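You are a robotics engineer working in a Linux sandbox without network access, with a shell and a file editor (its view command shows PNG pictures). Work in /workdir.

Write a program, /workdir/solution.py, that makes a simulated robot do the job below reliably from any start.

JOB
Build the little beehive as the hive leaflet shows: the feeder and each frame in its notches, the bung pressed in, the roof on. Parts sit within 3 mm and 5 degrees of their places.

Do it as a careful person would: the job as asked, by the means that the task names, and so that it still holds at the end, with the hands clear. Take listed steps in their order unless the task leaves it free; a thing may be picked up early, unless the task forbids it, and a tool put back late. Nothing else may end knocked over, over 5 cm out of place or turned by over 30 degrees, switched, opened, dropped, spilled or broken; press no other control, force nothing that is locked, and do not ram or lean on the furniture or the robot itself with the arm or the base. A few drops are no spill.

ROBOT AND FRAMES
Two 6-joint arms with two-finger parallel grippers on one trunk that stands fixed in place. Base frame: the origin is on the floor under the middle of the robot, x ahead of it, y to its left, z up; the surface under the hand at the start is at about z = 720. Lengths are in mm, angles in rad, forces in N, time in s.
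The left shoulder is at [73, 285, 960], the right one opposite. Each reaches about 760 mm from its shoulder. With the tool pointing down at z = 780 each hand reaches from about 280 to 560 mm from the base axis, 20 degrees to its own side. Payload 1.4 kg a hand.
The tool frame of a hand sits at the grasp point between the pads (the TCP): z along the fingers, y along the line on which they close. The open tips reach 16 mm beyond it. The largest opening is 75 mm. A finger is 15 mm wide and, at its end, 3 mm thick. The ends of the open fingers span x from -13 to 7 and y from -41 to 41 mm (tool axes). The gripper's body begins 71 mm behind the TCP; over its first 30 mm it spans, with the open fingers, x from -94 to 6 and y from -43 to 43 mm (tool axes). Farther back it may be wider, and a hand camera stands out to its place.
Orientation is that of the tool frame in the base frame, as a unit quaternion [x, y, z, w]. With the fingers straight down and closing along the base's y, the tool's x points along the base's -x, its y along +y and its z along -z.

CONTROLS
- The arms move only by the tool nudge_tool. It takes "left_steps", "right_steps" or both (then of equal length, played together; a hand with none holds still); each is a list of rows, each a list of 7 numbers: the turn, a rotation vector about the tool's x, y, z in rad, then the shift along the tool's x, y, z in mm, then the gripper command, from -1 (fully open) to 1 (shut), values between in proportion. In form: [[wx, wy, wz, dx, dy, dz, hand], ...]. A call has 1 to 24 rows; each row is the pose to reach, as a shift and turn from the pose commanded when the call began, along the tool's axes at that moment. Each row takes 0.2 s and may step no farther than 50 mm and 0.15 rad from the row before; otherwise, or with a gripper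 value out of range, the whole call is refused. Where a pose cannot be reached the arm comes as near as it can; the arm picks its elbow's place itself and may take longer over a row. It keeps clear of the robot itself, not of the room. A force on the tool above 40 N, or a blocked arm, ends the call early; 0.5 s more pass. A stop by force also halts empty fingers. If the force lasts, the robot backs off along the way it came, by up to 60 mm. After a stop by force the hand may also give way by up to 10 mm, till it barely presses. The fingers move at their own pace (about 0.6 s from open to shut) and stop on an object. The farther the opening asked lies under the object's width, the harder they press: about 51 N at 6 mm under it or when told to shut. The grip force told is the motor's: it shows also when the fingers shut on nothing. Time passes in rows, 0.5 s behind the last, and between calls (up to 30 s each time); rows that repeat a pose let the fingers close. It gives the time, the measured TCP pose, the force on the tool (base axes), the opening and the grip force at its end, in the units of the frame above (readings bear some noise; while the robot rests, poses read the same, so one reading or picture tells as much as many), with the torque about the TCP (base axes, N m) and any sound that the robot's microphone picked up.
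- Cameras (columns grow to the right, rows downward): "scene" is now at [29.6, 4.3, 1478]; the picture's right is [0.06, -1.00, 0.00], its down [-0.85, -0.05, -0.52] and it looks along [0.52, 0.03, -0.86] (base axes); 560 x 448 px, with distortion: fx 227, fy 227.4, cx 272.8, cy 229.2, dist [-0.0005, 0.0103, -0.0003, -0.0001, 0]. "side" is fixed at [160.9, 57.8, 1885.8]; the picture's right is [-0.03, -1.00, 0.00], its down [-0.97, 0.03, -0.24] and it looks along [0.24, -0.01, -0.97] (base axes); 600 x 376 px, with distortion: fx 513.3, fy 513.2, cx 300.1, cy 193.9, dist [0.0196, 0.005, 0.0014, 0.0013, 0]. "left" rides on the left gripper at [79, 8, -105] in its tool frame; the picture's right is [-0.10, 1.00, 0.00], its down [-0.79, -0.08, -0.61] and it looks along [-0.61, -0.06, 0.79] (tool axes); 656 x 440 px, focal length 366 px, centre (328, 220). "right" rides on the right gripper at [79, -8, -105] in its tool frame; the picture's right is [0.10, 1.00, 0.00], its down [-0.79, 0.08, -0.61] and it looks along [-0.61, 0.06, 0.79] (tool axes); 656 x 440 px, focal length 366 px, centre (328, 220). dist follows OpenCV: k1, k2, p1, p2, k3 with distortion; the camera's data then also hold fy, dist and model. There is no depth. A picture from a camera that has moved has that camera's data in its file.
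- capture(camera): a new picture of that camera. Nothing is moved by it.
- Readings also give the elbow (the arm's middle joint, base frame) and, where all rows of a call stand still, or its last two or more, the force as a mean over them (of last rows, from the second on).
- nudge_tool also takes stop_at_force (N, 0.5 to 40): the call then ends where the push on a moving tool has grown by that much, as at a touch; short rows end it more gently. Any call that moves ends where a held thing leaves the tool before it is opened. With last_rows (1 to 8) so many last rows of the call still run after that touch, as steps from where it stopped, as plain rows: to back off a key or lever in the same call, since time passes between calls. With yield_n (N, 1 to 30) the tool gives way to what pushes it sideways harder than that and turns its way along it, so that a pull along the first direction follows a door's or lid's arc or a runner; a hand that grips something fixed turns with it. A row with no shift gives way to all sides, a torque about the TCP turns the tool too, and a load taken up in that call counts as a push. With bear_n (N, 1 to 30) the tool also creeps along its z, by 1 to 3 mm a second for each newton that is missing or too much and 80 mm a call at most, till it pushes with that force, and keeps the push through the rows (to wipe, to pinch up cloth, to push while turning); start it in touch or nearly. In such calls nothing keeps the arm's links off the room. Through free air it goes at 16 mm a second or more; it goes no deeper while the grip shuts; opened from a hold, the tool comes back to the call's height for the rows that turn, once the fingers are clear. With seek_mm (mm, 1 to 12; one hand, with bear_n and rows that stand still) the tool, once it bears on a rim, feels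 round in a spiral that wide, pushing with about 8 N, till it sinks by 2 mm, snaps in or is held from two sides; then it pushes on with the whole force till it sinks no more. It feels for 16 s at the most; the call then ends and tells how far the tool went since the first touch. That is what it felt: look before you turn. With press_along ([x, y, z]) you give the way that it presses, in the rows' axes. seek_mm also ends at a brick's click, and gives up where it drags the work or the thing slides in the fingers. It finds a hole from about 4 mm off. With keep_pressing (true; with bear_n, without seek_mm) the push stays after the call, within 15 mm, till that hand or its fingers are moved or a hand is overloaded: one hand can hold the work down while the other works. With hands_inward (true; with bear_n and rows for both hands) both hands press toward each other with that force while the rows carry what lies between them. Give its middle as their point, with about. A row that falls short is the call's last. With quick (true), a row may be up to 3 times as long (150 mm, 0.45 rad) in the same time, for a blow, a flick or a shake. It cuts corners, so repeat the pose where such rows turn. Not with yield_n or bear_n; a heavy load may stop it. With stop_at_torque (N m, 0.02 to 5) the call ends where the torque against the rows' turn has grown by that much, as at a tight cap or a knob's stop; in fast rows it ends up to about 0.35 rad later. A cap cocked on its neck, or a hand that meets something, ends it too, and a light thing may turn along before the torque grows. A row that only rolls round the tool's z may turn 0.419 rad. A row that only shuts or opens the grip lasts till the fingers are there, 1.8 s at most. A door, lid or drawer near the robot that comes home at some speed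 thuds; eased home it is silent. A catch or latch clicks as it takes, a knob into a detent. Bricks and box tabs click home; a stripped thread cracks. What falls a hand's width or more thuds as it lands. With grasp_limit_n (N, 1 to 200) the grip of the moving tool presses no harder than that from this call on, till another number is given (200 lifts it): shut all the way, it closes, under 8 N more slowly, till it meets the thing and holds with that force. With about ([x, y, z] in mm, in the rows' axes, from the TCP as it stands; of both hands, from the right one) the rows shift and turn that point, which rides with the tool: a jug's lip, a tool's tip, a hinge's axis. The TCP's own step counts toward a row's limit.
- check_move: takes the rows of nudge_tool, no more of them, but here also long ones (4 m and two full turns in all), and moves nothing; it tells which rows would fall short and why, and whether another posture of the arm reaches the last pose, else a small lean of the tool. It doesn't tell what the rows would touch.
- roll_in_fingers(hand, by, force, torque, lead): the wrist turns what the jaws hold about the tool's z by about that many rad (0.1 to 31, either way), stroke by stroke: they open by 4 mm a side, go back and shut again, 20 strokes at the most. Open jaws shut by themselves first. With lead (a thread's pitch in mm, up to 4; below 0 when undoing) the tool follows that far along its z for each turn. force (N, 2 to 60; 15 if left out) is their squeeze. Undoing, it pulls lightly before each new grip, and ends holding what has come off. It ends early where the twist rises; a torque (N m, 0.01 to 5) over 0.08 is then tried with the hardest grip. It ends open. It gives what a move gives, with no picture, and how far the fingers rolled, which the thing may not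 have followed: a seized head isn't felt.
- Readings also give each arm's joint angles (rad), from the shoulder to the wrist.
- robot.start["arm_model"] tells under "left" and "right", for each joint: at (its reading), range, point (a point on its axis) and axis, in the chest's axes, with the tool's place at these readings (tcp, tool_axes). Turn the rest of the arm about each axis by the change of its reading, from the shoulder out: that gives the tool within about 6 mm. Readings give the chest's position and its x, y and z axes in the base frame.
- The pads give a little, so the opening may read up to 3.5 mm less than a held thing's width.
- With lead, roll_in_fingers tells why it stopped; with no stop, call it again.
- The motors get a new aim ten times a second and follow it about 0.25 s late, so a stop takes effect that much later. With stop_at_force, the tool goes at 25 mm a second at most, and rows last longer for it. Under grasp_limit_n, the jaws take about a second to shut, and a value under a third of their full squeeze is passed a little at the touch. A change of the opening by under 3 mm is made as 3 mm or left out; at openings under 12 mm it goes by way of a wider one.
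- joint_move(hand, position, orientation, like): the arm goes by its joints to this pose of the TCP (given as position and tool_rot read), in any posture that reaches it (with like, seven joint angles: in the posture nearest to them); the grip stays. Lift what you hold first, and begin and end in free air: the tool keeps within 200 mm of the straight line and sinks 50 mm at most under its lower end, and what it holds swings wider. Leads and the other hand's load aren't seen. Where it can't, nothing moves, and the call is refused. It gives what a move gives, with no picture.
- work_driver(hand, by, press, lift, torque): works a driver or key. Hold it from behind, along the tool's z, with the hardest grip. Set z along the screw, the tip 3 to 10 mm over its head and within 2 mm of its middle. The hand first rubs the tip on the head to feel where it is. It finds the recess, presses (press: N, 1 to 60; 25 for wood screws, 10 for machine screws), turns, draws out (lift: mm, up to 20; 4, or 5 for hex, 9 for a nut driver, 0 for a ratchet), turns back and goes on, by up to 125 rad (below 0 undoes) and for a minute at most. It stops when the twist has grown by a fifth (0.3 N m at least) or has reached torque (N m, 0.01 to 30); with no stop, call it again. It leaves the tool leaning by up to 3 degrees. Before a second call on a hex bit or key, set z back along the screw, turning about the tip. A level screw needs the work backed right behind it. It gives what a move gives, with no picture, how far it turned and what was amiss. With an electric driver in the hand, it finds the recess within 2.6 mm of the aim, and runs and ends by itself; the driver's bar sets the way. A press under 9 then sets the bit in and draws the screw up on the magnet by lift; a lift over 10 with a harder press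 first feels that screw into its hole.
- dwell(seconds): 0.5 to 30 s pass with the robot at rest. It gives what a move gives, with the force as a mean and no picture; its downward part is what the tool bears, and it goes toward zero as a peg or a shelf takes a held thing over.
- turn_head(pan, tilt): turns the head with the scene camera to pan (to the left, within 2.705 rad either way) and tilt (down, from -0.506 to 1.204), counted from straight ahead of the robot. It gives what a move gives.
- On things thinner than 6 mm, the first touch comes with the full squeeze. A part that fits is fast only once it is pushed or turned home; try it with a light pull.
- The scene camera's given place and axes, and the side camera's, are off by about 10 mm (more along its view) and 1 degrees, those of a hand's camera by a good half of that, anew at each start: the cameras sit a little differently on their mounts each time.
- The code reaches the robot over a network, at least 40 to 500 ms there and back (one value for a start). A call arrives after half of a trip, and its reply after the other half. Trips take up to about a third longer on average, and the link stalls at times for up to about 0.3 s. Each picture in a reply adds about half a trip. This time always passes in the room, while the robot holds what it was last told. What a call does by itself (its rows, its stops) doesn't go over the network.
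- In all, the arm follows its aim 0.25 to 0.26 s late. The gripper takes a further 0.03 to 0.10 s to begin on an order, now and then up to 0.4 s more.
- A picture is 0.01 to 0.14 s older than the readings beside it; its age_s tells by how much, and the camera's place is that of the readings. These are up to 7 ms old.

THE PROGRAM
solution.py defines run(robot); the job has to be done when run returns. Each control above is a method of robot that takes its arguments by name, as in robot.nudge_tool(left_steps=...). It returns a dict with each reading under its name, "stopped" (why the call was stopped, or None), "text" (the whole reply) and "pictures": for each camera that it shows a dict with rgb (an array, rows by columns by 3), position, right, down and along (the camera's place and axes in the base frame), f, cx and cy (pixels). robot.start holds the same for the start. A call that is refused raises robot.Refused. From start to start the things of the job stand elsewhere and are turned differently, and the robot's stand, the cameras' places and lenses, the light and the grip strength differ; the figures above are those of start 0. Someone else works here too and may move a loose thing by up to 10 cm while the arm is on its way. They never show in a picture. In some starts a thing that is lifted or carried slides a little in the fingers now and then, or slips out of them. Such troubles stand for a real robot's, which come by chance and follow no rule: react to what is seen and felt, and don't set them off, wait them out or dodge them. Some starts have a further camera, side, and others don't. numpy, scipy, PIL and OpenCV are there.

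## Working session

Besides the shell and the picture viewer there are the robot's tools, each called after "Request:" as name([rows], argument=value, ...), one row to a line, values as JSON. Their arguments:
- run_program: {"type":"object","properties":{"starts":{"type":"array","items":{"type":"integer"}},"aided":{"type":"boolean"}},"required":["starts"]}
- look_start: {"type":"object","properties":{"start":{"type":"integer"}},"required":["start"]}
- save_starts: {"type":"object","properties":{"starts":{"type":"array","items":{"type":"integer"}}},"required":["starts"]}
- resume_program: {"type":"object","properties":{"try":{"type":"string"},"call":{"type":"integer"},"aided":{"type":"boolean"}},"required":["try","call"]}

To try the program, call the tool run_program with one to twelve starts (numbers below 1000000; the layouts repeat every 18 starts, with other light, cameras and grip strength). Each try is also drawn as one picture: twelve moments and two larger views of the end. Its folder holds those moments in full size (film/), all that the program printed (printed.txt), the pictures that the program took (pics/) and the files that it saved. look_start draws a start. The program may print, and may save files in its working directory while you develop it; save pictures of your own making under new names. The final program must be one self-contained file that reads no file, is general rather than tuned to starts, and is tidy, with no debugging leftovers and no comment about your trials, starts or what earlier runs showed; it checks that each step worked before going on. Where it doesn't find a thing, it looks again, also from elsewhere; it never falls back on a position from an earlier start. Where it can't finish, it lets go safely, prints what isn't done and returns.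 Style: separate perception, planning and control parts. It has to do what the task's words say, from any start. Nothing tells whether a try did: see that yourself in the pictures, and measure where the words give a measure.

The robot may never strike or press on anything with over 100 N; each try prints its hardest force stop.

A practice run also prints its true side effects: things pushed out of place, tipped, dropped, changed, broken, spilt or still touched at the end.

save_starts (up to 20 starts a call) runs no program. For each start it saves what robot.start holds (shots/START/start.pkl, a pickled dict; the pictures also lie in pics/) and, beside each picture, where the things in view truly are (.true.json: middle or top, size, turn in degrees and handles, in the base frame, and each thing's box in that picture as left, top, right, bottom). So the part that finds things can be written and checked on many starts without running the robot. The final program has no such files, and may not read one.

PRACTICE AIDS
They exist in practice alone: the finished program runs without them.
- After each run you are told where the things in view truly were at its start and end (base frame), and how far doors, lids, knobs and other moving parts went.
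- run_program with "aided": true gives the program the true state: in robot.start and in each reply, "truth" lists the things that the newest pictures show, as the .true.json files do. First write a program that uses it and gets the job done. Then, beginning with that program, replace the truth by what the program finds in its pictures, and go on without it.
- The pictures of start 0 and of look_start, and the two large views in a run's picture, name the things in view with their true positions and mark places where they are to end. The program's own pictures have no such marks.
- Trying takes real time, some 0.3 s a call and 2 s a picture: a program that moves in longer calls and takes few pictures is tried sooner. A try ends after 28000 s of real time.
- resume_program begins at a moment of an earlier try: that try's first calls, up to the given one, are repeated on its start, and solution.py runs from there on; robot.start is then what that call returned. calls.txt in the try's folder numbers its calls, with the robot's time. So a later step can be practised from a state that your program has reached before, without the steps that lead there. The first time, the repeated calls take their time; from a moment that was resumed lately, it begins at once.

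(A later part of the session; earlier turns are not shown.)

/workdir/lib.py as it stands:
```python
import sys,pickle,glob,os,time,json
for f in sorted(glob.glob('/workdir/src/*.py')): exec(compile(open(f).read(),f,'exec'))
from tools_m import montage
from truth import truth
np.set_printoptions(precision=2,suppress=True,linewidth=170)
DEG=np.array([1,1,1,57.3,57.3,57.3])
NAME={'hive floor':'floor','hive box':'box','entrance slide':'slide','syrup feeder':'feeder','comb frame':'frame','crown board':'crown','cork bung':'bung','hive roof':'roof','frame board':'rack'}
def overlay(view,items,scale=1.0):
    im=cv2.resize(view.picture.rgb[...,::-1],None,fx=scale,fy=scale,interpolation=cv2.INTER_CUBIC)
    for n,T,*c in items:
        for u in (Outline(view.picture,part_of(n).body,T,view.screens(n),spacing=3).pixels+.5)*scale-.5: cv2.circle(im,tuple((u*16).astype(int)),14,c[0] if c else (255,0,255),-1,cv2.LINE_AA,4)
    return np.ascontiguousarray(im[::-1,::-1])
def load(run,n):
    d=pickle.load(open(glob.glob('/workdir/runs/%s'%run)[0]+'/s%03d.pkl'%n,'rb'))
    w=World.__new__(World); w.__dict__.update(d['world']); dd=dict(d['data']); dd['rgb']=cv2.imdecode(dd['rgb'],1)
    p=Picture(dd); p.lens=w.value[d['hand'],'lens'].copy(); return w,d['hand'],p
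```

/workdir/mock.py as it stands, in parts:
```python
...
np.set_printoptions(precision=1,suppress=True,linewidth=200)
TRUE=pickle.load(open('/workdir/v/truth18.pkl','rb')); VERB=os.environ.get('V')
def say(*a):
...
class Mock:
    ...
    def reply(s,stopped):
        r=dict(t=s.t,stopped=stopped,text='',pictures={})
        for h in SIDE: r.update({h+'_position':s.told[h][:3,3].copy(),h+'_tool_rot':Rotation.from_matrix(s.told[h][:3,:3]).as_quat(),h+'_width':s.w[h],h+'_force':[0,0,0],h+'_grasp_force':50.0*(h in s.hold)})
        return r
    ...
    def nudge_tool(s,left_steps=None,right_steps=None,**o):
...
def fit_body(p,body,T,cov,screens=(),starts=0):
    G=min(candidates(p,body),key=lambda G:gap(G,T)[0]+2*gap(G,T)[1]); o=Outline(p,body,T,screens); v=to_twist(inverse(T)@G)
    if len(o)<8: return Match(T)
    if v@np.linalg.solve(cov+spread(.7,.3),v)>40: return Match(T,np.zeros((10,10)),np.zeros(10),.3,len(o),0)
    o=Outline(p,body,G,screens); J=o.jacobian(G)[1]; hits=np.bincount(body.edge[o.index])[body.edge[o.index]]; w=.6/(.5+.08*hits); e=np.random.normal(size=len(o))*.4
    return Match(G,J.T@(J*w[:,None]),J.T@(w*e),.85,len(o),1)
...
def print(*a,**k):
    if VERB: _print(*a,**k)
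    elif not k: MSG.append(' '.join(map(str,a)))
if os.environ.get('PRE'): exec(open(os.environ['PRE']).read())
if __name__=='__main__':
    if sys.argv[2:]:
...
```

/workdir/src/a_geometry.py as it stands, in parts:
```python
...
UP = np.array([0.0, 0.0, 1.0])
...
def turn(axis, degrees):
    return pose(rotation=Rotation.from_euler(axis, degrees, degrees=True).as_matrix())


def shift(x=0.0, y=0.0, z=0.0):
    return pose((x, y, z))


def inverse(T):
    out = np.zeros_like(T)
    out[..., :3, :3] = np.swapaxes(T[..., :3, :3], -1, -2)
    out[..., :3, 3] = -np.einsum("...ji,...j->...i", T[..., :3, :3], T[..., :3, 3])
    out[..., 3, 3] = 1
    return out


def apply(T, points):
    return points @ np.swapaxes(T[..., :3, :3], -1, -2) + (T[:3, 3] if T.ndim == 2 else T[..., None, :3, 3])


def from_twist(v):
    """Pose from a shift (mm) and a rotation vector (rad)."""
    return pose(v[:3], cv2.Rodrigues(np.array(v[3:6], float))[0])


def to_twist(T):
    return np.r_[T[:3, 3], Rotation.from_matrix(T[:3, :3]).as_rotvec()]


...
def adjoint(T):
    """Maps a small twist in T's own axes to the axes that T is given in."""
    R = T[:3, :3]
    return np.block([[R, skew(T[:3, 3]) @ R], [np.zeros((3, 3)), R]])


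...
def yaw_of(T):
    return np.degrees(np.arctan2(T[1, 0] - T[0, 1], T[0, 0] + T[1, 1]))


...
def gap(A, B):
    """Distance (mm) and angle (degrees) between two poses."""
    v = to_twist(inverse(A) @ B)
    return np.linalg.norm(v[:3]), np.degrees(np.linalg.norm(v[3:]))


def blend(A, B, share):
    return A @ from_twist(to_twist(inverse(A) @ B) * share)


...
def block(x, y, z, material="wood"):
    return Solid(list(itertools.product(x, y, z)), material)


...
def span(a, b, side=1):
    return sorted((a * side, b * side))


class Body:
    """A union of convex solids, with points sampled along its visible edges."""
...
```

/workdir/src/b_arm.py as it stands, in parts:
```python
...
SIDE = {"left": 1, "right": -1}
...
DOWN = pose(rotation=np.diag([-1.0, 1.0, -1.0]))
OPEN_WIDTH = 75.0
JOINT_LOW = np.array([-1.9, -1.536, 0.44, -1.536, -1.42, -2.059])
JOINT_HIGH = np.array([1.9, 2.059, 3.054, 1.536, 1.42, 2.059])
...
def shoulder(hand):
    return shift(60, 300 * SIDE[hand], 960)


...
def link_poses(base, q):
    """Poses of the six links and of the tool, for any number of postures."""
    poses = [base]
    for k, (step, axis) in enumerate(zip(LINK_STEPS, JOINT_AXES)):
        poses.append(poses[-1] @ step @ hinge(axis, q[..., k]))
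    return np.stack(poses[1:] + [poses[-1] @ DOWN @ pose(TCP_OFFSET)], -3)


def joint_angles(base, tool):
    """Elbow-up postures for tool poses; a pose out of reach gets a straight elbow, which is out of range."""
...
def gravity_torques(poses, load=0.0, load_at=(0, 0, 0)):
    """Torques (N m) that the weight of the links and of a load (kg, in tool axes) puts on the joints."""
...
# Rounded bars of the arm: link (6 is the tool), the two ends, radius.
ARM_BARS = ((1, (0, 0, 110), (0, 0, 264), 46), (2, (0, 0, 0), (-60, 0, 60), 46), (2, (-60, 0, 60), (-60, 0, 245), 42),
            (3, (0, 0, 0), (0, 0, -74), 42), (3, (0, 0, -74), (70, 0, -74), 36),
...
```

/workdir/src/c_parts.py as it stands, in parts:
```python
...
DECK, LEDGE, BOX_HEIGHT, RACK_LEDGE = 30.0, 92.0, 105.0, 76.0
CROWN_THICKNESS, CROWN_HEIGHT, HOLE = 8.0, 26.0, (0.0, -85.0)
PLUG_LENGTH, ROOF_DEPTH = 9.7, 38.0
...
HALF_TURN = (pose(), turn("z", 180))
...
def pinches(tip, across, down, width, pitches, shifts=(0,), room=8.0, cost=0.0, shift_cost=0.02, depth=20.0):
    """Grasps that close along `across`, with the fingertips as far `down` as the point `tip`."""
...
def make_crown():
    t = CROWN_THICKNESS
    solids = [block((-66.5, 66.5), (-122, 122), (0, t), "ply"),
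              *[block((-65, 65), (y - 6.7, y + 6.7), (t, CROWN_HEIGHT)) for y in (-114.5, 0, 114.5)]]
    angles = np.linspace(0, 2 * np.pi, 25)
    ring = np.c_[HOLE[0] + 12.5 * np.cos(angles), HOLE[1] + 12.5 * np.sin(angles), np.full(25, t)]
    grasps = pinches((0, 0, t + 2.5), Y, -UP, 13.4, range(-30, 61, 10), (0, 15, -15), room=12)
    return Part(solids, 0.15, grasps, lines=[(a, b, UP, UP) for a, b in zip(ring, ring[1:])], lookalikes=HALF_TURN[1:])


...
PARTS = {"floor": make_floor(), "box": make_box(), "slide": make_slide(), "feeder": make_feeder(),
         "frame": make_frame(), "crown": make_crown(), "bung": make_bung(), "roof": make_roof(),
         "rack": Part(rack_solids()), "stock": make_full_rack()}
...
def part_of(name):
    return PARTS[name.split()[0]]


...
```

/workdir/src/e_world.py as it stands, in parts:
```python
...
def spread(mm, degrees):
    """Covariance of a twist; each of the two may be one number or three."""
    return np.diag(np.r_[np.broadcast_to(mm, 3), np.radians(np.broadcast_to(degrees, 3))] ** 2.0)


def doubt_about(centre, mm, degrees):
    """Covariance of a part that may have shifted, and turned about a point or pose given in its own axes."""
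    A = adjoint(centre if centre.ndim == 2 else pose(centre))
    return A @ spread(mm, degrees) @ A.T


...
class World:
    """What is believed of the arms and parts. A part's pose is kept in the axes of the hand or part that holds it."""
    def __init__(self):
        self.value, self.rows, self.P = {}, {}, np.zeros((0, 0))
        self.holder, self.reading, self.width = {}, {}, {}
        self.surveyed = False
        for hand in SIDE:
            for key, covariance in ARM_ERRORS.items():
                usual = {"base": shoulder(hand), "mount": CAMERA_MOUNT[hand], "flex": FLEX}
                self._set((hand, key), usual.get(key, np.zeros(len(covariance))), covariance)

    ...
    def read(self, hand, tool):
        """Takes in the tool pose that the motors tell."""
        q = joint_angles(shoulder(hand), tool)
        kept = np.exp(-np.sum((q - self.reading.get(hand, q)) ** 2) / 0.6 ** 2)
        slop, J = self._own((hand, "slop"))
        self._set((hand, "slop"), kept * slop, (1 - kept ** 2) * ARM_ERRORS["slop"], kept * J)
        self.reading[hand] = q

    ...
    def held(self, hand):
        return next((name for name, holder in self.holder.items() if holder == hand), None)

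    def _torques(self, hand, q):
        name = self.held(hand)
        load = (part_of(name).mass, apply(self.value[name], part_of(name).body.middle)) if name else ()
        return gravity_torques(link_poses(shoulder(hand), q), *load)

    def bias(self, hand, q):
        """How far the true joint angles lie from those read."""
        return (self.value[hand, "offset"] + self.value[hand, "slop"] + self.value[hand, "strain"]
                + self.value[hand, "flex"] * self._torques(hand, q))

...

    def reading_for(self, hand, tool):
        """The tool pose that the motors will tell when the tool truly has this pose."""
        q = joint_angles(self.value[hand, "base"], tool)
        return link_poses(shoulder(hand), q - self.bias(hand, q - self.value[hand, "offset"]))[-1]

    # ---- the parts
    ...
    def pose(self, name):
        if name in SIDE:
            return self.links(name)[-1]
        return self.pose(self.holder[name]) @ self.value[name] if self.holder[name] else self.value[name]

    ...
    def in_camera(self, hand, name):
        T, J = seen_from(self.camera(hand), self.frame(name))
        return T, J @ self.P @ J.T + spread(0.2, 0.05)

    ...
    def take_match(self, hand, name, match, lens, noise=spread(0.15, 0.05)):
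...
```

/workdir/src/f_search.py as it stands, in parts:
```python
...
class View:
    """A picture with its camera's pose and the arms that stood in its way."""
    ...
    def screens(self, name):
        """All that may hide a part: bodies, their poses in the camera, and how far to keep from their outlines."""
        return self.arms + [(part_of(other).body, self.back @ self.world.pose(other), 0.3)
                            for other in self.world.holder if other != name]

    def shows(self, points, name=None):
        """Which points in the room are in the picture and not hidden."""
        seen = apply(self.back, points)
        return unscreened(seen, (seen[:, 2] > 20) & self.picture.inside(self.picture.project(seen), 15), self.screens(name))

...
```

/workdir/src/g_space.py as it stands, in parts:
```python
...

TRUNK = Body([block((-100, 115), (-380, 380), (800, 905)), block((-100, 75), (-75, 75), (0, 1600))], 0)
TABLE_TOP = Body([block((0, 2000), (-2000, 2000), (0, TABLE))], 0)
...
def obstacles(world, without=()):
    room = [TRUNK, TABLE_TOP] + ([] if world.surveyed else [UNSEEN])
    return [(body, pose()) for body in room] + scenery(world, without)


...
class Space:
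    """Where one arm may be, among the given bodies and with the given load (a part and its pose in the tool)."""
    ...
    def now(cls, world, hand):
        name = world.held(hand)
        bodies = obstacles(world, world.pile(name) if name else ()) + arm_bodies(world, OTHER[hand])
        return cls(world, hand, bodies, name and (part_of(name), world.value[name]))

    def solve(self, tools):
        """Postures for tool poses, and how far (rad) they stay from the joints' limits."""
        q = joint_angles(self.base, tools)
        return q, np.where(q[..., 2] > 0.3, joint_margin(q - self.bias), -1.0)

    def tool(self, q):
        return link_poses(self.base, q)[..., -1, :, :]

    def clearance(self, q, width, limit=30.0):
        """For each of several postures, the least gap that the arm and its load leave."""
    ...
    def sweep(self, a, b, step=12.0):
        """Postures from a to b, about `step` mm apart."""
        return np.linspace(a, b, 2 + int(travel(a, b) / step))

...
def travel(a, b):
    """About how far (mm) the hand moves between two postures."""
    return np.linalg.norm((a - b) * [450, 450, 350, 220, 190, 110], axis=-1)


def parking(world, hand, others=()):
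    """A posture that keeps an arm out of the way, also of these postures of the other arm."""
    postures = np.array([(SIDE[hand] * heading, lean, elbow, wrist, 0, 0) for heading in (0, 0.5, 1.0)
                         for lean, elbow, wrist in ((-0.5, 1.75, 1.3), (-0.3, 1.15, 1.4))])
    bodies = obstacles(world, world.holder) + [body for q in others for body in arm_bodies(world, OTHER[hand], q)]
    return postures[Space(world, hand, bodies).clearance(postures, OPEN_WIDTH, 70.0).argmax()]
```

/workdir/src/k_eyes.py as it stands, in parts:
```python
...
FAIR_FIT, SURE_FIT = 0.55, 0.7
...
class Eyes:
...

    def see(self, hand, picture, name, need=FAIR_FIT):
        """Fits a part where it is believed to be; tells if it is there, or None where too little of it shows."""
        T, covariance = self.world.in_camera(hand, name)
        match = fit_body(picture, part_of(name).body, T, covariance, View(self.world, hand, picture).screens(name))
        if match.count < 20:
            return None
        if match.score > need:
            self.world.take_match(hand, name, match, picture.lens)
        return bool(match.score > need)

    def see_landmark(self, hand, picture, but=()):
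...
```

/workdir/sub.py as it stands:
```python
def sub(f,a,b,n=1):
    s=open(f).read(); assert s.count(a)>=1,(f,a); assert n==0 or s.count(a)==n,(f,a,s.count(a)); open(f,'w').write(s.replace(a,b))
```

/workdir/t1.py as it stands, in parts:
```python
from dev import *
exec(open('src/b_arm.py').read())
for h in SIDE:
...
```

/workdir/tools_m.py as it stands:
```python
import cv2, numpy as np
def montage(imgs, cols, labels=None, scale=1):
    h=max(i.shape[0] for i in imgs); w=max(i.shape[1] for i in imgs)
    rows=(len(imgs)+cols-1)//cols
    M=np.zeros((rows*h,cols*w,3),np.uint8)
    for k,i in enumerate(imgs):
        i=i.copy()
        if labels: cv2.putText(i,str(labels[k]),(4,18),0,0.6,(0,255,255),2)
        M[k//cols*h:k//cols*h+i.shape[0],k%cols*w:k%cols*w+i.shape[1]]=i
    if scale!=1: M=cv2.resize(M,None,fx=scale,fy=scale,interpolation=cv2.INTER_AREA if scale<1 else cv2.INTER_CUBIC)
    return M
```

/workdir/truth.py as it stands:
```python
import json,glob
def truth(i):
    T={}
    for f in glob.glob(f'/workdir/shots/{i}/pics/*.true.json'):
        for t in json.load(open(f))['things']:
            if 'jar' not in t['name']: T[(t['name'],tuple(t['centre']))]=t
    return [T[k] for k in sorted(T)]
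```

View /workdir/v/o.png

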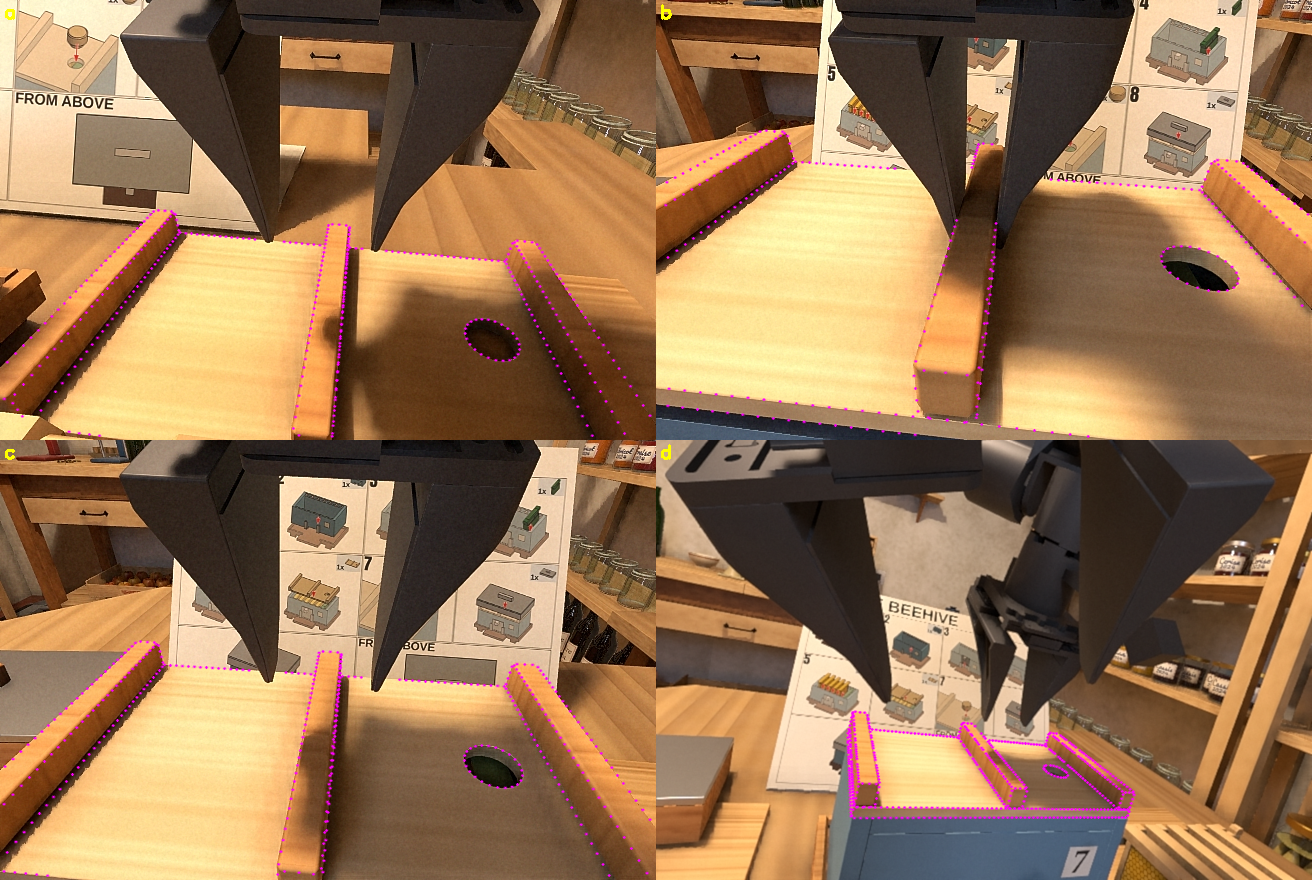

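```bash
cd /workdir && export OMP_NUM_THREADS=1 OPENBLAS_NUM_THREADS=1 && python - <<'EOF'
from sub import sub
sub('src/c_parts.py','8.0, 26.0, (0.0, -85.0)','8.0, 26.0, (0.0, -82.0)')
sub('src/c_parts.py','''    solids = [block((-66.5, 66.5), (-122, 122), (0, t), "ply"),
              *[block((-65, 65), (y - 6.7, y + 6.7), (t, CROWN_HEIGHT)) for y in (-114.5, 0, 114.5)]]''','''    solids = [block((-66.2, 66.2), (-122, 122), (0, t), "ply"),
              *[block((-65.7, 65.7), (y - 6.7, y + 6.7), (t, 25.3)) for y in (-115, 0, 115)]]''')
sub('src/c_parts.py','HOLE[0] + 12.5 * np.cos(angles), HOLE[1] + 12.5 * np.sin(angles)','HOLE[0] + 13 * np.cos(angles), HOLE[1] + 13 * np.sin(angles)')
EOF
cat > t9.py <<'EOF'
from lib import *
I=[]
for n in (17,18,19,20,21,22):
    w,h,p=load('013_start13',n); T,C=w.in_camera(h,'crown'); v=View(w,h,p); sc=v.screens('crown'); b=PARTS['crown'].body
    ms=[fit_body(p,b,T@F,doubt_about(b.middle,4,2.5),sc) for F in HALF_TURN]
    print(n,h,[(round(m.score,2),round(m.merit,1),m.count) for m in ms])
    I.append(overlay(v,[('crown',max(ms,key=lambda m:m.merit).T)]))
cv2.imwrite('v/o.png',montage(I[:2]+I[3:5],2,list('abcd'),1.0))
EOF
python t9.py
```

```text
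17 right [(np.float64(0.55), np.float64(30.5), 464), (np.float64(0.54), np.float64(29.6), 464)]
18 right [(np.float64(0.78), np.float64(68.5), 476), (np.float64(0.74), np.float64(65.7), 501)]
19 right [(np.float64(0.77), np.float64(52.0), 376), (np.float64(0.72), np.float64(46.6), 376)]
20 right [(np.float64(0.68), np.float64(35.4), 315), (np.float64(0.63), np.float64(30.7), 311)]
21 right [(np.float64(0.73), np.float64(37.9), 307), (np.float64(0.68), np.float64(33.7), 306)]
22 left [(np.float64(0.68), np.float64(46.2), 419), (np.float64(0.7), np.float64(46.5), 405)]
```

View /workdir/v/o.png

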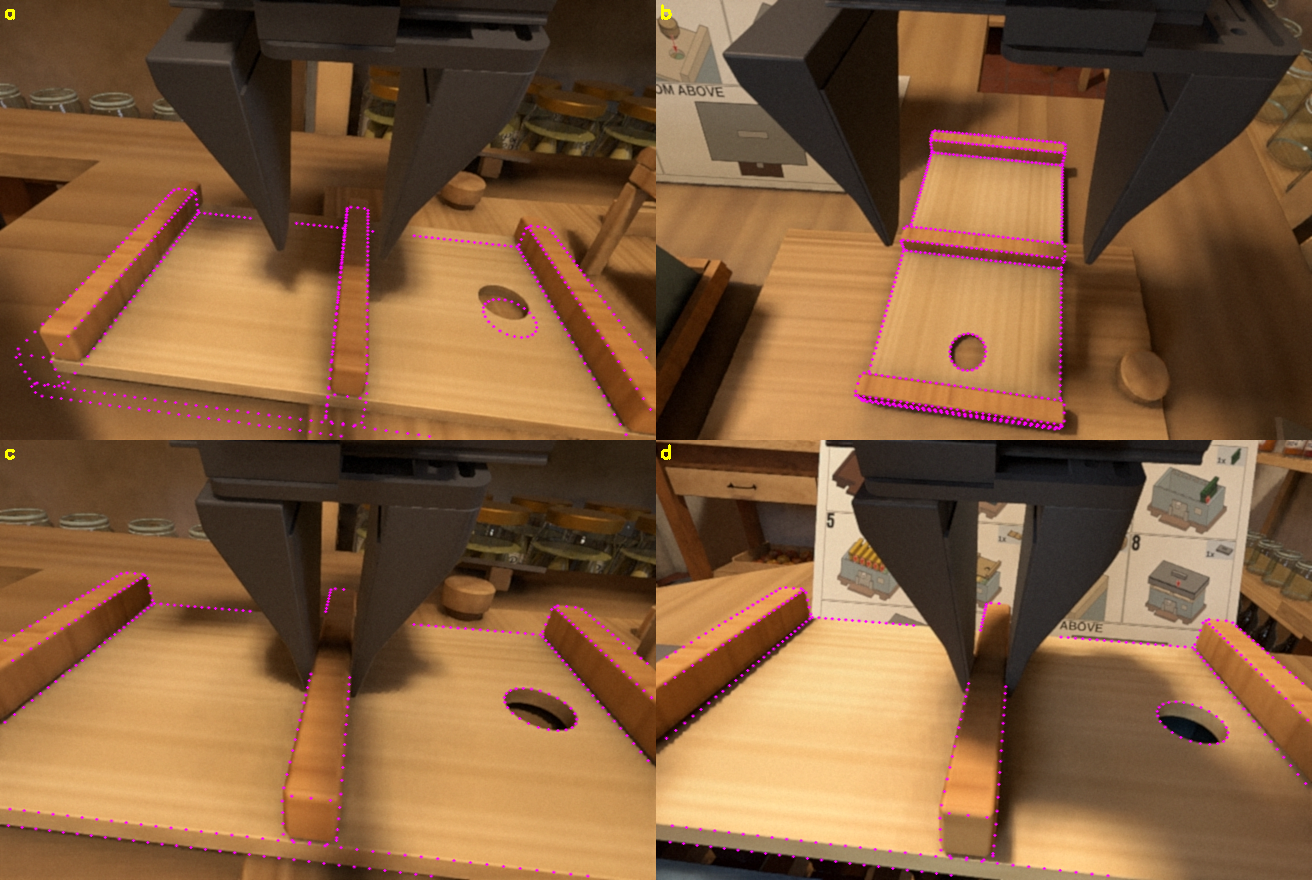

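```bash
cd /workdir && cp -r src v/src_old1 && cat > src/j_arms.py <<'EOF'
# ======================================================================================
# Control I: moving the arms and the fingers
# ======================================================================================

MOST_ROWS = 24
STIFFNESS = np.array([80.0, 80.0, 80.0, 10.0, 10.0, 10.0])  # N m per rad
FRICTION = np.radians([0.15, 0.3, 0.15, 0.2, 0.2, 0.2])  # how far each joint trails its command


class Mishap(Exception):
    """Something did not go as planned; the step is taken up anew from what is then seen."""


def grip_command(width):
    return float(np.clip(1 - 2 * width / OPEN_WIDTH, -1, 1))


class Arms:
    """Sends the arms to true poses. The commands lead the soft joints by what load and friction take away."""

    def __init__(self, robot, world):
        self.robot, self.world = robot, world
        self.grip = {hand: -1.0 for hand in SIDE}
        self._take(robot.start)
        self.aim = {hand: self._aim_at(hand, world.reading[hand]) for hand in SIDE}

    def _take(self, reply):
        self.reply = reply
        for hand in SIDE:
            self.world.read(hand, pose(reply[f"{hand}_position"], Rotation.from_quat(reply[f"{hand}_tool_rot"]).as_matrix()))
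            self.world.width[hand] = float(reply[f"{hand}_width"])

    def _aim_at(self, hand, reading):
        """The pose to command so that the joints come to read so."""
        links = link_poses(shoulder(hand), reading)
        sag = (gravity_torques(links, *self.world.load[hand]) - gravity_torques(links)) / STIFFNESS
        return link_poses(shoulder(hand), np.clip(reading - sag, JOINT_LOW, JOINT_HIGH))[-1]

    def _nudge(self, hand, aims):
        """One call through these aims; gives why it stopped early, or None."""
        twists = [to_twist(inverse(self.aim[hand]) @ aim) for aim in aims]
        rows = [[*map(float, v[3:]), *map(float, v[:3]), self.grip[hand]] for v in twists]
        self._take(self.robot.nudge_tool(**{f"{hand}_steps": rows}))
        self.aim[hand] = aims[-1]
        return self.reply["stopped"]

    def _play(self, hand, aims, step):
        """Passes through finely spaced aims, `step` mm a row."""
        while len(aims):
            rows, last, k = [], self.aim[hand], 0
            while k < len(aims) and len(rows) < MOST_ROWS:
                ahead = [max(mm / step, degrees / min(7.5, 0.22 * step)) for mm, degrees in
                         (gap(last, aim) for aim in aims[k:k + 40])]
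                if ahead[0] > 1:
                    last = blend(last, aims[k], 0.95 / ahead[0])
                else:
                    k += next((n for n, size in enumerate(ahead) if size > 1), len(ahead))
                    last = aims[k - 1]
                rows.append(last)
            aims = aims[k:]
            stopped = self._nudge(hand, rows)
            if stopped:
                return stopped
        return None

    def _follow(self, hand, postures, step, touching=False):
        """Passes through true postures. In free air, where the arm comes to rest also corrects its next commands."""
        readings = [self.world.reading[hand]] + [self.world.reading_for(hand, q) for q in postures]
        drag = np.clip(readings[-1] - readings[-3:][0], -FRICTION, FRICTION)
        stopped = self._play(hand, [self._aim_at(hand, reading + drag) for reading in readings[1:]], step)
        if stopped or not touching:
            felt = self._aim_at(hand, self.world.reading[hand] + drag)
            self.aim[hand] = blend(self.aim[hand], felt, 0.5 if gap(self.aim[hand], felt)[0] < 5 else 1.0)
        if stopped:
            raise Mishap(f"the {hand} arm was {stopped}")

    def go(self, hand, posture, opening=None):
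        """Goes to a posture by a free route; the fingers may change their opening on the way."""
        space = Space.now(self.world, hand)
        route = space.route(self.world.posture(hand), posture, max(self.world.width[hand], opening or 0))
        if route is None:
            raise Mishap(f"no free route for the {hand} arm")
        for number, (a, b) in enumerate(zip(route, route[1:]), 2):
            if opening and number == len(route):
                self.grip[hand] = grip_command(opening)
            self._follow(hand, space.sweep(a, b, 8.0)[1:], 30.0 if space.load else 42.0)
            if gap(self.world.pose(hand), space.tool(b))[0] > 25:
                raise Mishap(f"the {hand} arm fell short on its route")

    def line(self, hand, tool, step=20.0, touching=False, weight=None):
        """Goes straight to a tool pose. With a weight (kg), the hand first takes so much of its part's weight;
        less than none presses the part down."""
        start = self.world.pose(hand)
        if weight is not None:
            self.world.bear(hand, weight)
        shares = np.linspace(0, 1, 2 + int(max(gap(start, tool)) / 5))[weight is None:]
        postures = joint_angles(self.world.value[hand, "base"], np.array([blend(start, tool, share) for share in shares]))
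        self._follow(hand, postures, step, touching)

    def bear(self, hand, weight):
        self.line(hand, self.world.pose(hand), step=12.0, touching=True, weight=weight)

    def stray(self, hand, tool, back, points):
        """How far points that ride with the tool lie from their places at a tool pose: across `back`, and along it."""
        error = apply(self.world.pose(hand), points) - apply(tool, points)
        along = error @ back
        return np.linalg.norm(error - np.outer(along, back), axis=1).max(), along.mean()

    def line_up(self, hand, tool, back, points, tolerance, tries=4):
        """Goes to a tool pose in free air, over and over till the points lie in line with their places."""
        for _ in range(tries):
            across, along = self.stray(hand, tool, back, points)
            if across < tolerance and abs(along) < 2.5:
                break
            self.line(hand, tool)

    def park(self, hand, others=()):
        posture = parking(self.world, hand, others)
        if travel(self.world.posture(hand), posture) > 40:
            self.go(hand, posture)

    def fingers(self, hand, width):
        """Sets the opening; 0 shuts the fingers on what lies between them."""
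        self.grip[hand] = grip_command(width)
        self._nudge(hand, [self.aim[hand]] * 3)
        for _ in range(3):
            before = self.world.width[hand]
            if abs(before - width) < 2.0 or width == 0 and self.reply[f"{hand}_grasp_force"] > 25:
                break
            self._nudge(hand, [self.aim[hand]])
            if abs(self.world.width[hand] - before) < 0.4:
                break
EOF
python - <<'EOF'
from sub import sub
f='src/e_world.py'
sub(f,'''        self.holder, self.reading, self.width = {}, {}, {}
''','''        self.holder, self.reading, self.width = {}, {}, {}
        self.load = {hand: () for hand in SIDE}
''')
sub(f,'''    def _torques(self, hand, q):
        name = self.held(hand)
        load = (part_of(name).mass, apply(self.value[name], part_of(name).body.middle)) if name else ()
        return gravity_torques(link_poses(shoulder(hand), q), *load)
''','''    def bear(self, hand, weight):
        """Notes how much weight (kg) bears on a hand at the middle of its part."""
        name = self.held(hand)
        self.load[hand] = (weight, apply(self.value[name], part_of(name).body.middle)) if name else ()

    def _torques(self, hand, q):
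        return gravity_torques(link_poses(shoulder(hand), q), *self.load[hand])
''')
sub(f,'''    def reading_for(self, hand, tool):
        """The tool pose that the motors will tell when the tool truly has this pose."""
        q = joint_angles(self.value[hand, "base"], tool)
        return link_poses(shoulder(hand), q - self.bias(hand, q - self.value[hand, "offset"]))[-1]
''','''    def reading_for(self, hand, posture):
        """The joint angles that the motors will tell when the arm truly has this posture."""
        return posture - self.bias(hand, posture - self.value[hand, "offset"])
''')
sub('src/g_space.py','TRUNK = Body([block((-100, 115), (-380, 380), (800, 905)), block((-100, 75), (-75, 75), (0, 1600))], 0)',
'''# The robot's plate, mast and shoulders, with the room that it keeps round them.
TRUNK = Body([block((-100, 157), (-417, 417), (0, 880)), block((-100, 75), (-75, 75), (0, 1600)),
              *[block((-10, 122), span(238, 362, s), (0, 985)) for s in BOTH]], 0)''')
sub('src/b_arm.py','((1, (0, 0, 110), (0, 0, 264), 46)','((1, (0, 0, 150), (0, 0, 264), 46)')
f='src/k_eyes.py'
sub(f,'''    def see(self, hand, picture, name, need=FAIR_FIT):
        """Fits a part where it is believed to be; tells if it is there, or None where too little of it shows."""
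        T, covariance = self.world.in_camera(hand, name)
        match = fit_body(picture, part_of(name).body, T, covariance, View(self.world, hand, picture).screens(name))
        if match.count < 20:
            return None
        if match.score > need:
            self.world.take_match(hand, name, match, picture.lens)
        return bool(match.score > need)
''','''    def see(self, hand, picture, name, need=FAIR_FIT, doubts=(), loose=None):
        """Fits a part where it is believed to be; tells if it is there, or None where too little of it shows.

        While it fits poorly, ever greater doubts are tried: about the part, or about a loose one that carries it."""
        world, loose, screens = self.world, loose or name, View(self.world, hand, picture).screens(name)
        T, covariance = world.in_camera(hand, name)
        best, needed = fit_body(picture, part_of(name).body, T, covariance, screens), 0.0
        if best.count < 20:
            return None
        A = adjoint(inverse(world.pose(name)) @ world.pose(loose))
        for doubt in doubts:
            if best.score < SURE_FIT:
                match = fit_body(picture, part_of(name).body, T, covariance + A @ doubt @ A.T, screens, starts=300)
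                if match.count > 0.6 * best.count and match.score > best.score + 0.04:
                    best, needed = match, doubt
        if best.score > need:
            world.doubt(loose, needed)
            world.take_match(hand, name, best, picture.lens)
        return bool(best.score > need)
''')
EOF
```

```text
(no output)
```

```bash
cd /workdir && export OMP_NUM_THREADS=1 OPENBLAS_NUM_THREADS=1 && cat > reach.py <<'EOF'
from lib import *
TRUE=pickle.load(open('/workdir/v/truth18.pkl','rb'))
def world_for(i,name):
    P=TRUE[i]; w=World(); w.surveyed=True
    for h in SIDE: w.read(h,shift(270,300*SIDE[h],1100)@DOWN); w.width[h]=75.
    w.put('floor',P['floor'],spread(1,1)); w.put('rack',P['rack'],spread(1,1)); done=True
    for n,s in SEATS.items():
        if n==name: done=False
        T=w.pose(s.base)@s.place if done else P[n].copy()
        if not done and n not in FRAMES and T[2,3]<800: T[2,3]+=max(0,720-apply(T,part_of(n).body.corners)[:,2].min())
        w.put(n,T,spread(1,1))
    return w
def best(w,name,T,grasps,hands=SIDE,app=(0,15,35)):
    out=[]; bodies=obstacles(w,[name]); G=np.array([g.T for g in grasps]); part=part_of(name)
    for h in hands:
        sp=Space(w,h,bodies+[(part.body,T)]*(name!='bung')); q,m=sp.solve(T@G); m=np.minimum(m,sp.solve(shift(z=25)@T@G)[1])
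        for k in np.argsort(-m):
            if m[k]<0: break
            g=grasps[k]; c=sp.clearance(sp.solve(np.array([T@g.T@shift(z=-d) for d in app]))[0],g.opening,8.).min()
            if c>1: out.append((h[0],round(float(m[k]),2),g.tag,round(float(c),1)))
            if len(out)>=(3 if h=='left' else 6): break
    return out
def fam(tip,across,down,width,pitches,shifts,room,roll=0,yaw=0):
    out=[]
    for p in pitches:
        for s in shifts:
            for g in pinches(tip,across,down,width,(p,),(s,),room):
                c=np.array(tip,float)-8*np.array(down); al=np.cross(across,down)
                M=pose(c)@from_twist(np.r_[0,0,0,np.radians(yaw)*np.array(down)])@from_twist(np.r_[0,0,0,np.radians(roll)*al])@pose(-c)
                g.T=pose(-np.array(down)*abs(np.sin(np.radians(roll)))*(width/2+room-3))@M@g.T; g.tag=(p,s,roll,yaw); out.append(g)
    return out
if __name__=='__main__':
  for i in range(18):
    w=world_for(i,'roof'); T=w.pose('roof'); S=w.pose('box')@SEATS['roof'].place
    G=fam((0,0,48),X,-UP,14.2,range(-35,91,5),(0,12,-12,22,-22,30,-30,36,-36),10)
    print(i,'roof',T[:3,3].round(),'yaw %d'%yaw_of(T),'floor',S[:2,3].round(),'\n   pick',best(w,'roof',T,G)[:2],'\n   place',best(w,'roof',S,G)[:4])
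EOF
python reach.py
```

```text
0 roof [581. 384. 730.] yaw -3 floor [514.  50.] 
   pick [('l', 0.36, (50, -36, 0, 0), 2.0), ('l', 0.35, (50, -30, 0, 0), 2.0)] 
   place [('l', 0.62, (50, -30, 0, 0), 2.0), ('l', 0.62, (50, -22, 0, 0), 2.0), ('l', 0.61, (50, -36, 0, 0), 2.0), ('r', 0.59, (55, 12, 0, 0), 2.0)]
1 roof [718. 397. 729.] yaw 141 floor [564.   0.] 
   pick [('l', 0.59, (65, 30, 0, 0), 2.0), ('l', 0.58, (65, 36, 0, 0), 2.0)] 
   place [('l', 0.38, (65, 0, 0, 0), 1.3), ('l', 0.37, (65, 12, 0, 0), 2.0), ('l', 0.36, (65, 22, 0, 0), 2.0), ('r', 0.38, (65, 0, 0, 0), 1.3)]
2 roof [610. 379. 730.] yaw 5 floor [564.  50.] 
   pick [] 
   place [('l', 0.35, (60, 12, 0, 0), 2.0), ('l', 0.35, (60, 0, 0, 0), 2.0), ('l', 0.35, (60, 22, 0, 0), 2.0), ('r', 0.4, (65, 30, 0, 0), 2.0)]
3 roof [555. 420. 727.] yaw -176 floor [414.  50.] 
   pick [('l', 0.46, (50, -36, 0, 0), 2.0), ('l', 0.46, (45, -36, 0, 0), 2.0)] 
   place [('l', 0.78, (40, -36, 0, 0), 2.0), ('l', 0.77, (40, -30, 0, 0), 2.0), ('l', 0.77, (40, -22, 0, 0), 2.0), ('r', 0.84, (45, -36, 0, 0), 2.0)]
4 roof [673. 427. 728.] yaw 180 floor [564.  50.] 
   pick [] 
   place [('l', 0.35, (60, 12, 0, 0), 2.0), ('l', 0.35, (60, 0, 0, 0), 2.0), ('l', 0.35, (60, 22, 0, 0), 2.0), ('r', 0.4, (65, 30, 0, 0), 2.0)]
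5 roof [632. 374. 730.] yaw -106 floor [514.   0.] 
   pick [('l', 1.07, (45, 22, 0, 0), 2.0), ('l', 1.07, (45, 30, 0, 0), 2.0)] 
   place [('l', 0.62, (50, 22, 0, 0), 2.0), ('l', 0.62, (50, 30, 0, 0), 2.0), ('l', 0.61, (50, 36, 0, 0), 2.0), ('r', 0.62, (50, 22, 0, 0), 2.0)]
6 roof [634. 383. 730.] yaw -5 floor [564.  50.] 
   pick [] 
   place [('l', 0.35, (60, 12, 0, 0), 2.0), ('l', 0.35, (60, 0, 0, 0), 2.0), ('l', 0.35, (60, 22, 0, 0), 2.0), ('r', 0.4, (65, 30, 0, 0), 2.0)]
7 roof [559. 428. 727.] yaw -147 floor [464.   0.] 
   pick [('l', 0.65, (45, -22, 0, 0), 2.0), ('l', 0.65, (45, -12, 0, 0), 2.0)] 
   place [('l', 0.76, (45, -36, 0, 0), 2.0), ('l', 0.76, (45, -30, 0, 0), 2.0), ('l', 0.76, (45, -22, 0, 0), 2.0), ('r', 0.76, (45, -36, 0, 0), 2.0)]
8 roof [677. 453. 729.] yaw 148 floor [564.  50.] 
   pick [('l', 0.63, (60, 12, 0, 0), 2.0), ('l', 0.63, (55, 36, 0, 0), 2.0)] 
   place [('l', 0.35, (60, 12, 0, 0), 2.0), ('l', 0.35, (60, 0, 0, 0), 2.0), ('l', 0.35, (60, 22, 0, 0), 2.0), ('r', 0.4, (65, 30, 0, 0), 2.0)]
9 roof [594. 437. 730.] yaw 50 floor [464.  50.] 
   pick [('l', 0.76, (40, 36, 0, 0), 2.0), ('l', 0.75, (40, 30, 0, 0), 2.0)] 
   place [('l', 0.73, (45, -36, 0, 0), 2.0), ('l', 0.72, (45, -30, 0, 0), 2.0), ('l', 0.72, (45, -22, 0, 0), 2.0), ('r', 0.76, (45, 22, 0, 0), 2.0)]
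10 roof [574. 339. 730.] yaw 4 floor [514.   0.] 
   pick [('l', 0.21, (-5, 36, 0, 0), 2.0), ('l', 0.21, (0, 36, 0, 0), 2.0)] 
   place [('l', 0.62, (50, 22, 0, 0), 2.0), ('l', 0.62, (50, 30, 0, 0), 2.0), ('l', 0.61, (50, 36, 0, 0), 2.0), ('r', 0.62, (50, 22, 0, 0), 2.0)]
11 roof [579. 358. 729.] yaw -24 floor [464. -50.] 
   pick [('l', 0.78, (40, 0, 0, 0), 2.0), ('l', 0.78, (40, 12, 0, 0), 2.0)] 
   place [('l', 0.76, (45, 22, 0, 0), 2.0), ('l', 0.76, (45, 30, 0, 0), 2.0), ('l', 0.76, (45, 12, 0, 0), 2.0), ('r', 0.73, (45, -36, 0, 0), 2.0)]
12 roof [524. 394. 730.] yaw -100 floor [414.  50.] 
   pick [('l', 1.21, (30, 12, 0, 0), 2.0), ('l', 1.21, (30, 22, 0, 0), 2.0)] 
   place [('l', 0.78, (40, -36, 0, 0), 2.0), ('l', 0.77, (40, -30, 0, 0), 2.0), ('l', 0.77, (40, -22, 0, 0), 2.0), ('r', 0.84, (45, -36, 0, 0), 2.0)]
13 roof [505. 443. 728.] yaw -1 floor [414.  50.] 
   pick [('l', 0.76, (35, -36, 0, 0), 2.0), ('l', 0.76, (35, -30, 0, 0), 2.0)] 
   place [('l', 0.78, (40, -36, 0, 0), 2.0), ('l', 0.77, (40, -30, 0, 0), 2.0), ('l', 0.77, (40, -22, 0, 0), 2.0), ('r', 0.84, (45, -36, 0, 0), 2.0)]
14 roof [641. 375. 730.] yaw 64 floor [514.   0.] 
   pick [('l', 0.94, (45, 22, 0, 0), 2.0), ('l', 0.93, (45, 30, 0, 0), 2.0)] 
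   place [('l', 0.62, (50, 22, 0, 0), 2.0), ('l', 0.62, (50, 30, 0, 0), 2.0), ('l', 0.61, (50, 36, 0, 0), 2.0), ('r', 0.62, (50, 22, 0, 0), 2.0)]
15 roof [533. 395. 729.] yaw -5 floor [464.   0.] 
   pick [('l', 0.71, (40, -36, 0, 0), 2.0), ('l', 0.7, (40, -30, 0, 0), 2.0)] 
   place [('l', 0.76, (45, -36, 0, 0), 2.0), ('l', 0.76, (45, -30, 0, 0), 2.0), ('l', 0.76, (45, -22, 0, 0), 2.0), ('r', 0.76, (45, -36, 0, 0), 2.0)]
16 roof [530. 370. 730.] yaw -4 floor [464.  50.] 
   pick [('l', 0.65, (40, -36, 0, 0), 2.0), ('l', 0.63, (40, -30, 0, 0), 2.0)] 
   place [('l', 0.73, (45, -36, 0, 0), 2.0), ('l', 0.72, (45, -30, 0, 0), 2.0), ('l', 0.72, (45, -22, 0, 0), 2.0), ('r', 0.76, (45, 22, 0, 0), 2.0)]
17 roof [687. 326. 730.] yaw -1 floor [614.   0.] 
   pick [] 
   place [('l', 0.13, (80, 12, 0, 0), 2.0), ('l', 0.12, (80, 22, 0, 0), 2.0), ('l', 0.11, (80, 30, 0, 0), 2.0), ('r', 0.13, (80, 12, 0, 0), 2.0)]
```

```bash
cd /workdir && export OMP_NUM_THREADS=1 OPENBLAS_NUM_THREADS=1 && cat > t9.py <<'EOF'
from reach import *
for i in (2,4,6,10,17):
    w=world_for(i,'roof'); T=w.pose('roof'); print(i,T[:3,3].round(),'yaw %d'%yaw_of(T))
    for yaw in (10,-10,20,-20,30,-30,40,-40):
        G=fam((0,0,48),X,-UP,14.2,range(0,91,5),(0,12,-12,24,-24,34,-34),30,yaw=yaw)
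        print('   yaw',yaw,best(w,'roof',T,G,['left'])[:1],end='')
    print()
for i in (5,8,13,2,17):
    w=world_for(i,'crown'); T=w.pose('crown'); S=w.pose('box')@SEATS['crown'].place; print(i,'crown',T[:3,3].round(),'yaw %d'%yaw_of(T),'floor',S[:2,3].round())
    for yaw in (0,15,-15,30,-30):
        G=fam((0,0,10.5),Y,-UP,13.4,range(-30,81,5),(0,15,-15,30,-30,45,-45),12 if yaw==0 else 30,yaw=yaw)
        print('   yaw',yaw,best(w,'crown',T,G,['right'])[:1],end='')
    G=fam((0,0,10.5),Y,-UP,13.4,range(-30,81,5),(0,15,-15),12)
    print('\n   place',best(w,'crown',S,G))
for i in (17,1,2,8):
    w=world_for(i,'bung'); T=w.pose('bung'); S=w.pose('crown')@SEATS['bung'].place; print(i,'bung',T[:3,3].round(),'seat',S[:3,3].round())
    G=[g for a in range(0,180,10) for g in fam((0,0,11.5),turn('z',a)[:3,1],-UP,32,range(0,81,5),(0,),7)]
    for P in (T,S):
        ok=[p for p in range(0,81,5) if any(m>.06 for _,m,*_ in best(w,'bung',P,[g for g in G if g.tag[0]==p]))]; print('   ',ok)
EOF
python t9.py
```

```text
2 [610. 379. 730.] yaw 5
   yaw 10 []   yaw -10 []   yaw 20 [('l', 0.44, (50, 0, 0, 20), 2.0)]   yaw -20 [('l', 0.11, (50, -24, 0, -20), 2.0)]   yaw 30 [('l', 0.69, (45, 12, 0, 30), 2.0)]   yaw -30 [('l', 0.59, (50, 12, 0, -30), 2.0)]   yaw 40 [('l', 0.85, (40, 34, 0, 40), 2.0)]   yaw -40 [('l', 0.75, (40, 34, 0, -40), 2.0)]
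4 [673. 427. 728.] yaw 180
   yaw 10 []   yaw -10 []   yaw 20 [('l', 0.34, (65, 34, 0, 20), 2.0)]   yaw -20 []   yaw 30 [('l', 0.58, (55, 34, 0, 30), 2.0)]   yaw -30 []   yaw 40 [('l', 0.77, (55, 24, 0, 40), 2.0)]   yaw -40 [('l', 0.18, (70, 24, 0, -40), 2.0)]
6 [634. 383. 730.] yaw -5
   yaw 10 [('l', 0.17, (55, 0, 0, 10), 2.0)]   yaw -10 []   yaw 20 [('l', 0.56, (50, 12, 0, 20), 2.0)]   yaw -20 []   yaw 30 [('l', 0.78, (45, 34, 0, 30), 2.0)]   yaw -30 []   yaw 40 [('l', 0.9, (45, 24, 0, 40), 2.0)]   yaw -40 [('l', 0.42, (60, 12, 0, -40), 2.0)]
10 [574. 339. 730.] yaw 4
   yaw 10 [('l', 0.44, (50, -34, 0, 10), 2.0)]   yaw -10 [('l', 0.41, (50, -34, 0, -10), 2.0)]   yaw 20 [('l', 0.66, (45, -34, 0, 20), 2.0)]   yaw -20 [('l', 0.66, (45, -34, 0, -20), 2.0)]   yaw 30 [('l', 0.79, (40, -24, 0, 30), 2.0)]   yaw -30 [('l', 0.79, (40, -12, 0, -30), 2.0)]   yaw 40 [('l', 0.92, (35, 12, 0, 40), 2.0)]   yaw -40 [('l', 0.92, (35, 12, 0, -40), 2.0)]
17 [687. 326. 730.] yaw -1
   yaw 10 []   yaw -10 []   yaw 20 []   yaw -20 []   yaw 30 []   yaw -30 []   yaw 40 [('l', 0.62, (55, 34, 0, 40), 2.0)]   yaw -40 [('l', 0.48, (60, 34, 0, -40), 2.0)]
5 crown [ 666. -336.  730.] yaw 85 floor [514.   0.]
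   yaw 0 []   yaw 15 []   yaw -15 []   yaw 30 [('r', 0.34, (55, 15, 0, 30), 2.5)]   yaw -30 [('r', 0.13, (55, 15, 0, -30), 2.5)]
   place [('l', 0.95, (45, 0, 0, 0), 2.5), ('l', 0.94, (45, 15, 0, 0), 2.5), ('l', 0.91, (50, -15, 0, 0), 2.5), ('r', 0.95, (45, 0, 0, 0), 2.5), ('r', 0.94, (45, 15, 0, 0), 2.5), ('r', 0.91, (50, -15, 0, 0), 2.5)]
8 crown [ 643. -265.  730.] yaw -171 floor [564.  50.]
   yaw 0 [('r', 1.19, (40, 45, 0, 0), 1.1)]   yaw 15 [('r', 1.18, (40, 45, 0, 15), 1.5)]   yaw -15 [('r', 0.99, (35, 45, 0, -15), 2.5)]   yaw 30 [('r', 0.87, (35, 30, 0, 30), 2.5)]   yaw -30 [('r', 0.91, (45, 15, 0, -30), 2.5)]
   place [('l', 1.0, (50, 0, 0, 0), 2.5), ('l', 0.99, (50, 15, 0, 0), 2.5), ('l', 0.98, (45, 15, 0, 0), 2.5), ('r', 0.79, (60, 0, 0, 0), 2.5), ('r', 0.78, (55, 15, 0, 0), 2.5), ('r', 0.77, (60, 15, 0, 0), 2.5)]
13 crown [ 527. -281.  730.] yaw -93 floor [414.  50.]
   yaw 0 [('r', 0.63, (20, -45, 0, 0), 2.5)]   yaw 15 [('r', 0.84, (35, -45, 0, 15), 2.5)]   yaw -15 [('r', 0.68, (25, -45, 0, -15), 2.5)]   yaw 30 [('r', 0.99, (30, -30, 0, 30), 2.5)]   yaw -30 [('r', 0.89, (30, -30, 0, -30), 2.5)]
   place [('l', 1.0, (35, 15, 0, 0), 2.5), ('l', 1.0, (35, 0, 0, 0), 2.5), ('l', 0.99, (35, -15, 0, 0), 2.5), ('r', 0.89, (40, -15, 0, 0), 2.5), ('r', 0.89, (40, 0, 0, 0), 2.5), ('r', 0.88, (40, 15, 0, 0), 2.5)]
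2 crown [ 631. -308.  730.] yaw -169 floor [564.  50.]
   yaw 0 [('r', 1.16, (40, 30, 0, 0), 2.5)]   yaw 15 [('r', 1.18, (40, 30, 0, 15), 2.5)]   yaw -15 [('r', 1.01, (45, 0, 0, -15), 2.5)]   yaw 30 [('r', 1.01, (35, 30, 0, 30), 2.5)]   yaw -30 [('r', 0.85, (45, 0, 0, -30), 2.5)]
   place [('l', 1.0, (50, 0, 0, 0), 2.5), ('l', 0.99, (50, 15, 0, 0), 2.5), ('l', 0.98, (45, 15, 0, 0), 2.5), ('r', 0.79, (60, 0, 0, 0), 2.5), ('r', 0.78, (55, 15, 0, 0), 2.5), ('r', 0.77, (60, 15, 0, 0), 2.5)]
17 crown [ 684. -315.  730.] yaw -1 floor [614.   0.]
   yaw 0 [('r', 0.74, (45, 0, 0, 0), 2.0)]   yaw 15 [('r', 0.66, (40, 15, 0, 15), 2.5)]   yaw -15 [('r', 0.65, (40, 15, 0, -15), 2.5)]   yaw 30 [('r', 0.27, (35, 15, 0, 30), 2.5)]   yaw -30 [('r', 0.25, (35, 15, 0, -30), 2.5)]
   place [('l', 0.88, (60, 15, 0, 0), 2.5), ('l', 0.86, (65, 0, 0, 0), 2.5), ('l', 0.85, (65, 15, 0, 0), 2.5), ('r', 0.88, (60, 15, 0, 0), 2.5), ('r', 0.86, (65, 0, 0, 0), 2.5), ('r', 0.85, (65, 15, 0, 0), 2.5)]
17 bung [ 400. -279.  720.] seat [614. -82. 853.]
    [0, 5, 10, 15, 20, 25, 30, 35, 40, 45, 50, 55]
    [45, 50, 55, 60, 65, 70]
1 bung [ 356. -493.  720.] seat [564. -82. 853.]
    [0, 5, 10, 15, 20, 25, 30, 35, 40, 45, 50, 55]
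    [25, 30, 35, 40, 45, 50, 55, 60, 65, 70]
2 bung [ 364. -180.  720.] seat [564. -32. 853.]
    [25, 30, 35, 40, 45, 50, 55]
    [30, 35, 40, 45, 50, 55, 60, 65, 70]
8 bung [ 380. -362.  722.] seat [564. -32. 853.]
    [0, 5, 10, 15, 20, 25, 30, 35, 40, 45, 50, 55]
    [30, 35, 40, 45, 50, 55, 60, 65, 70]
```

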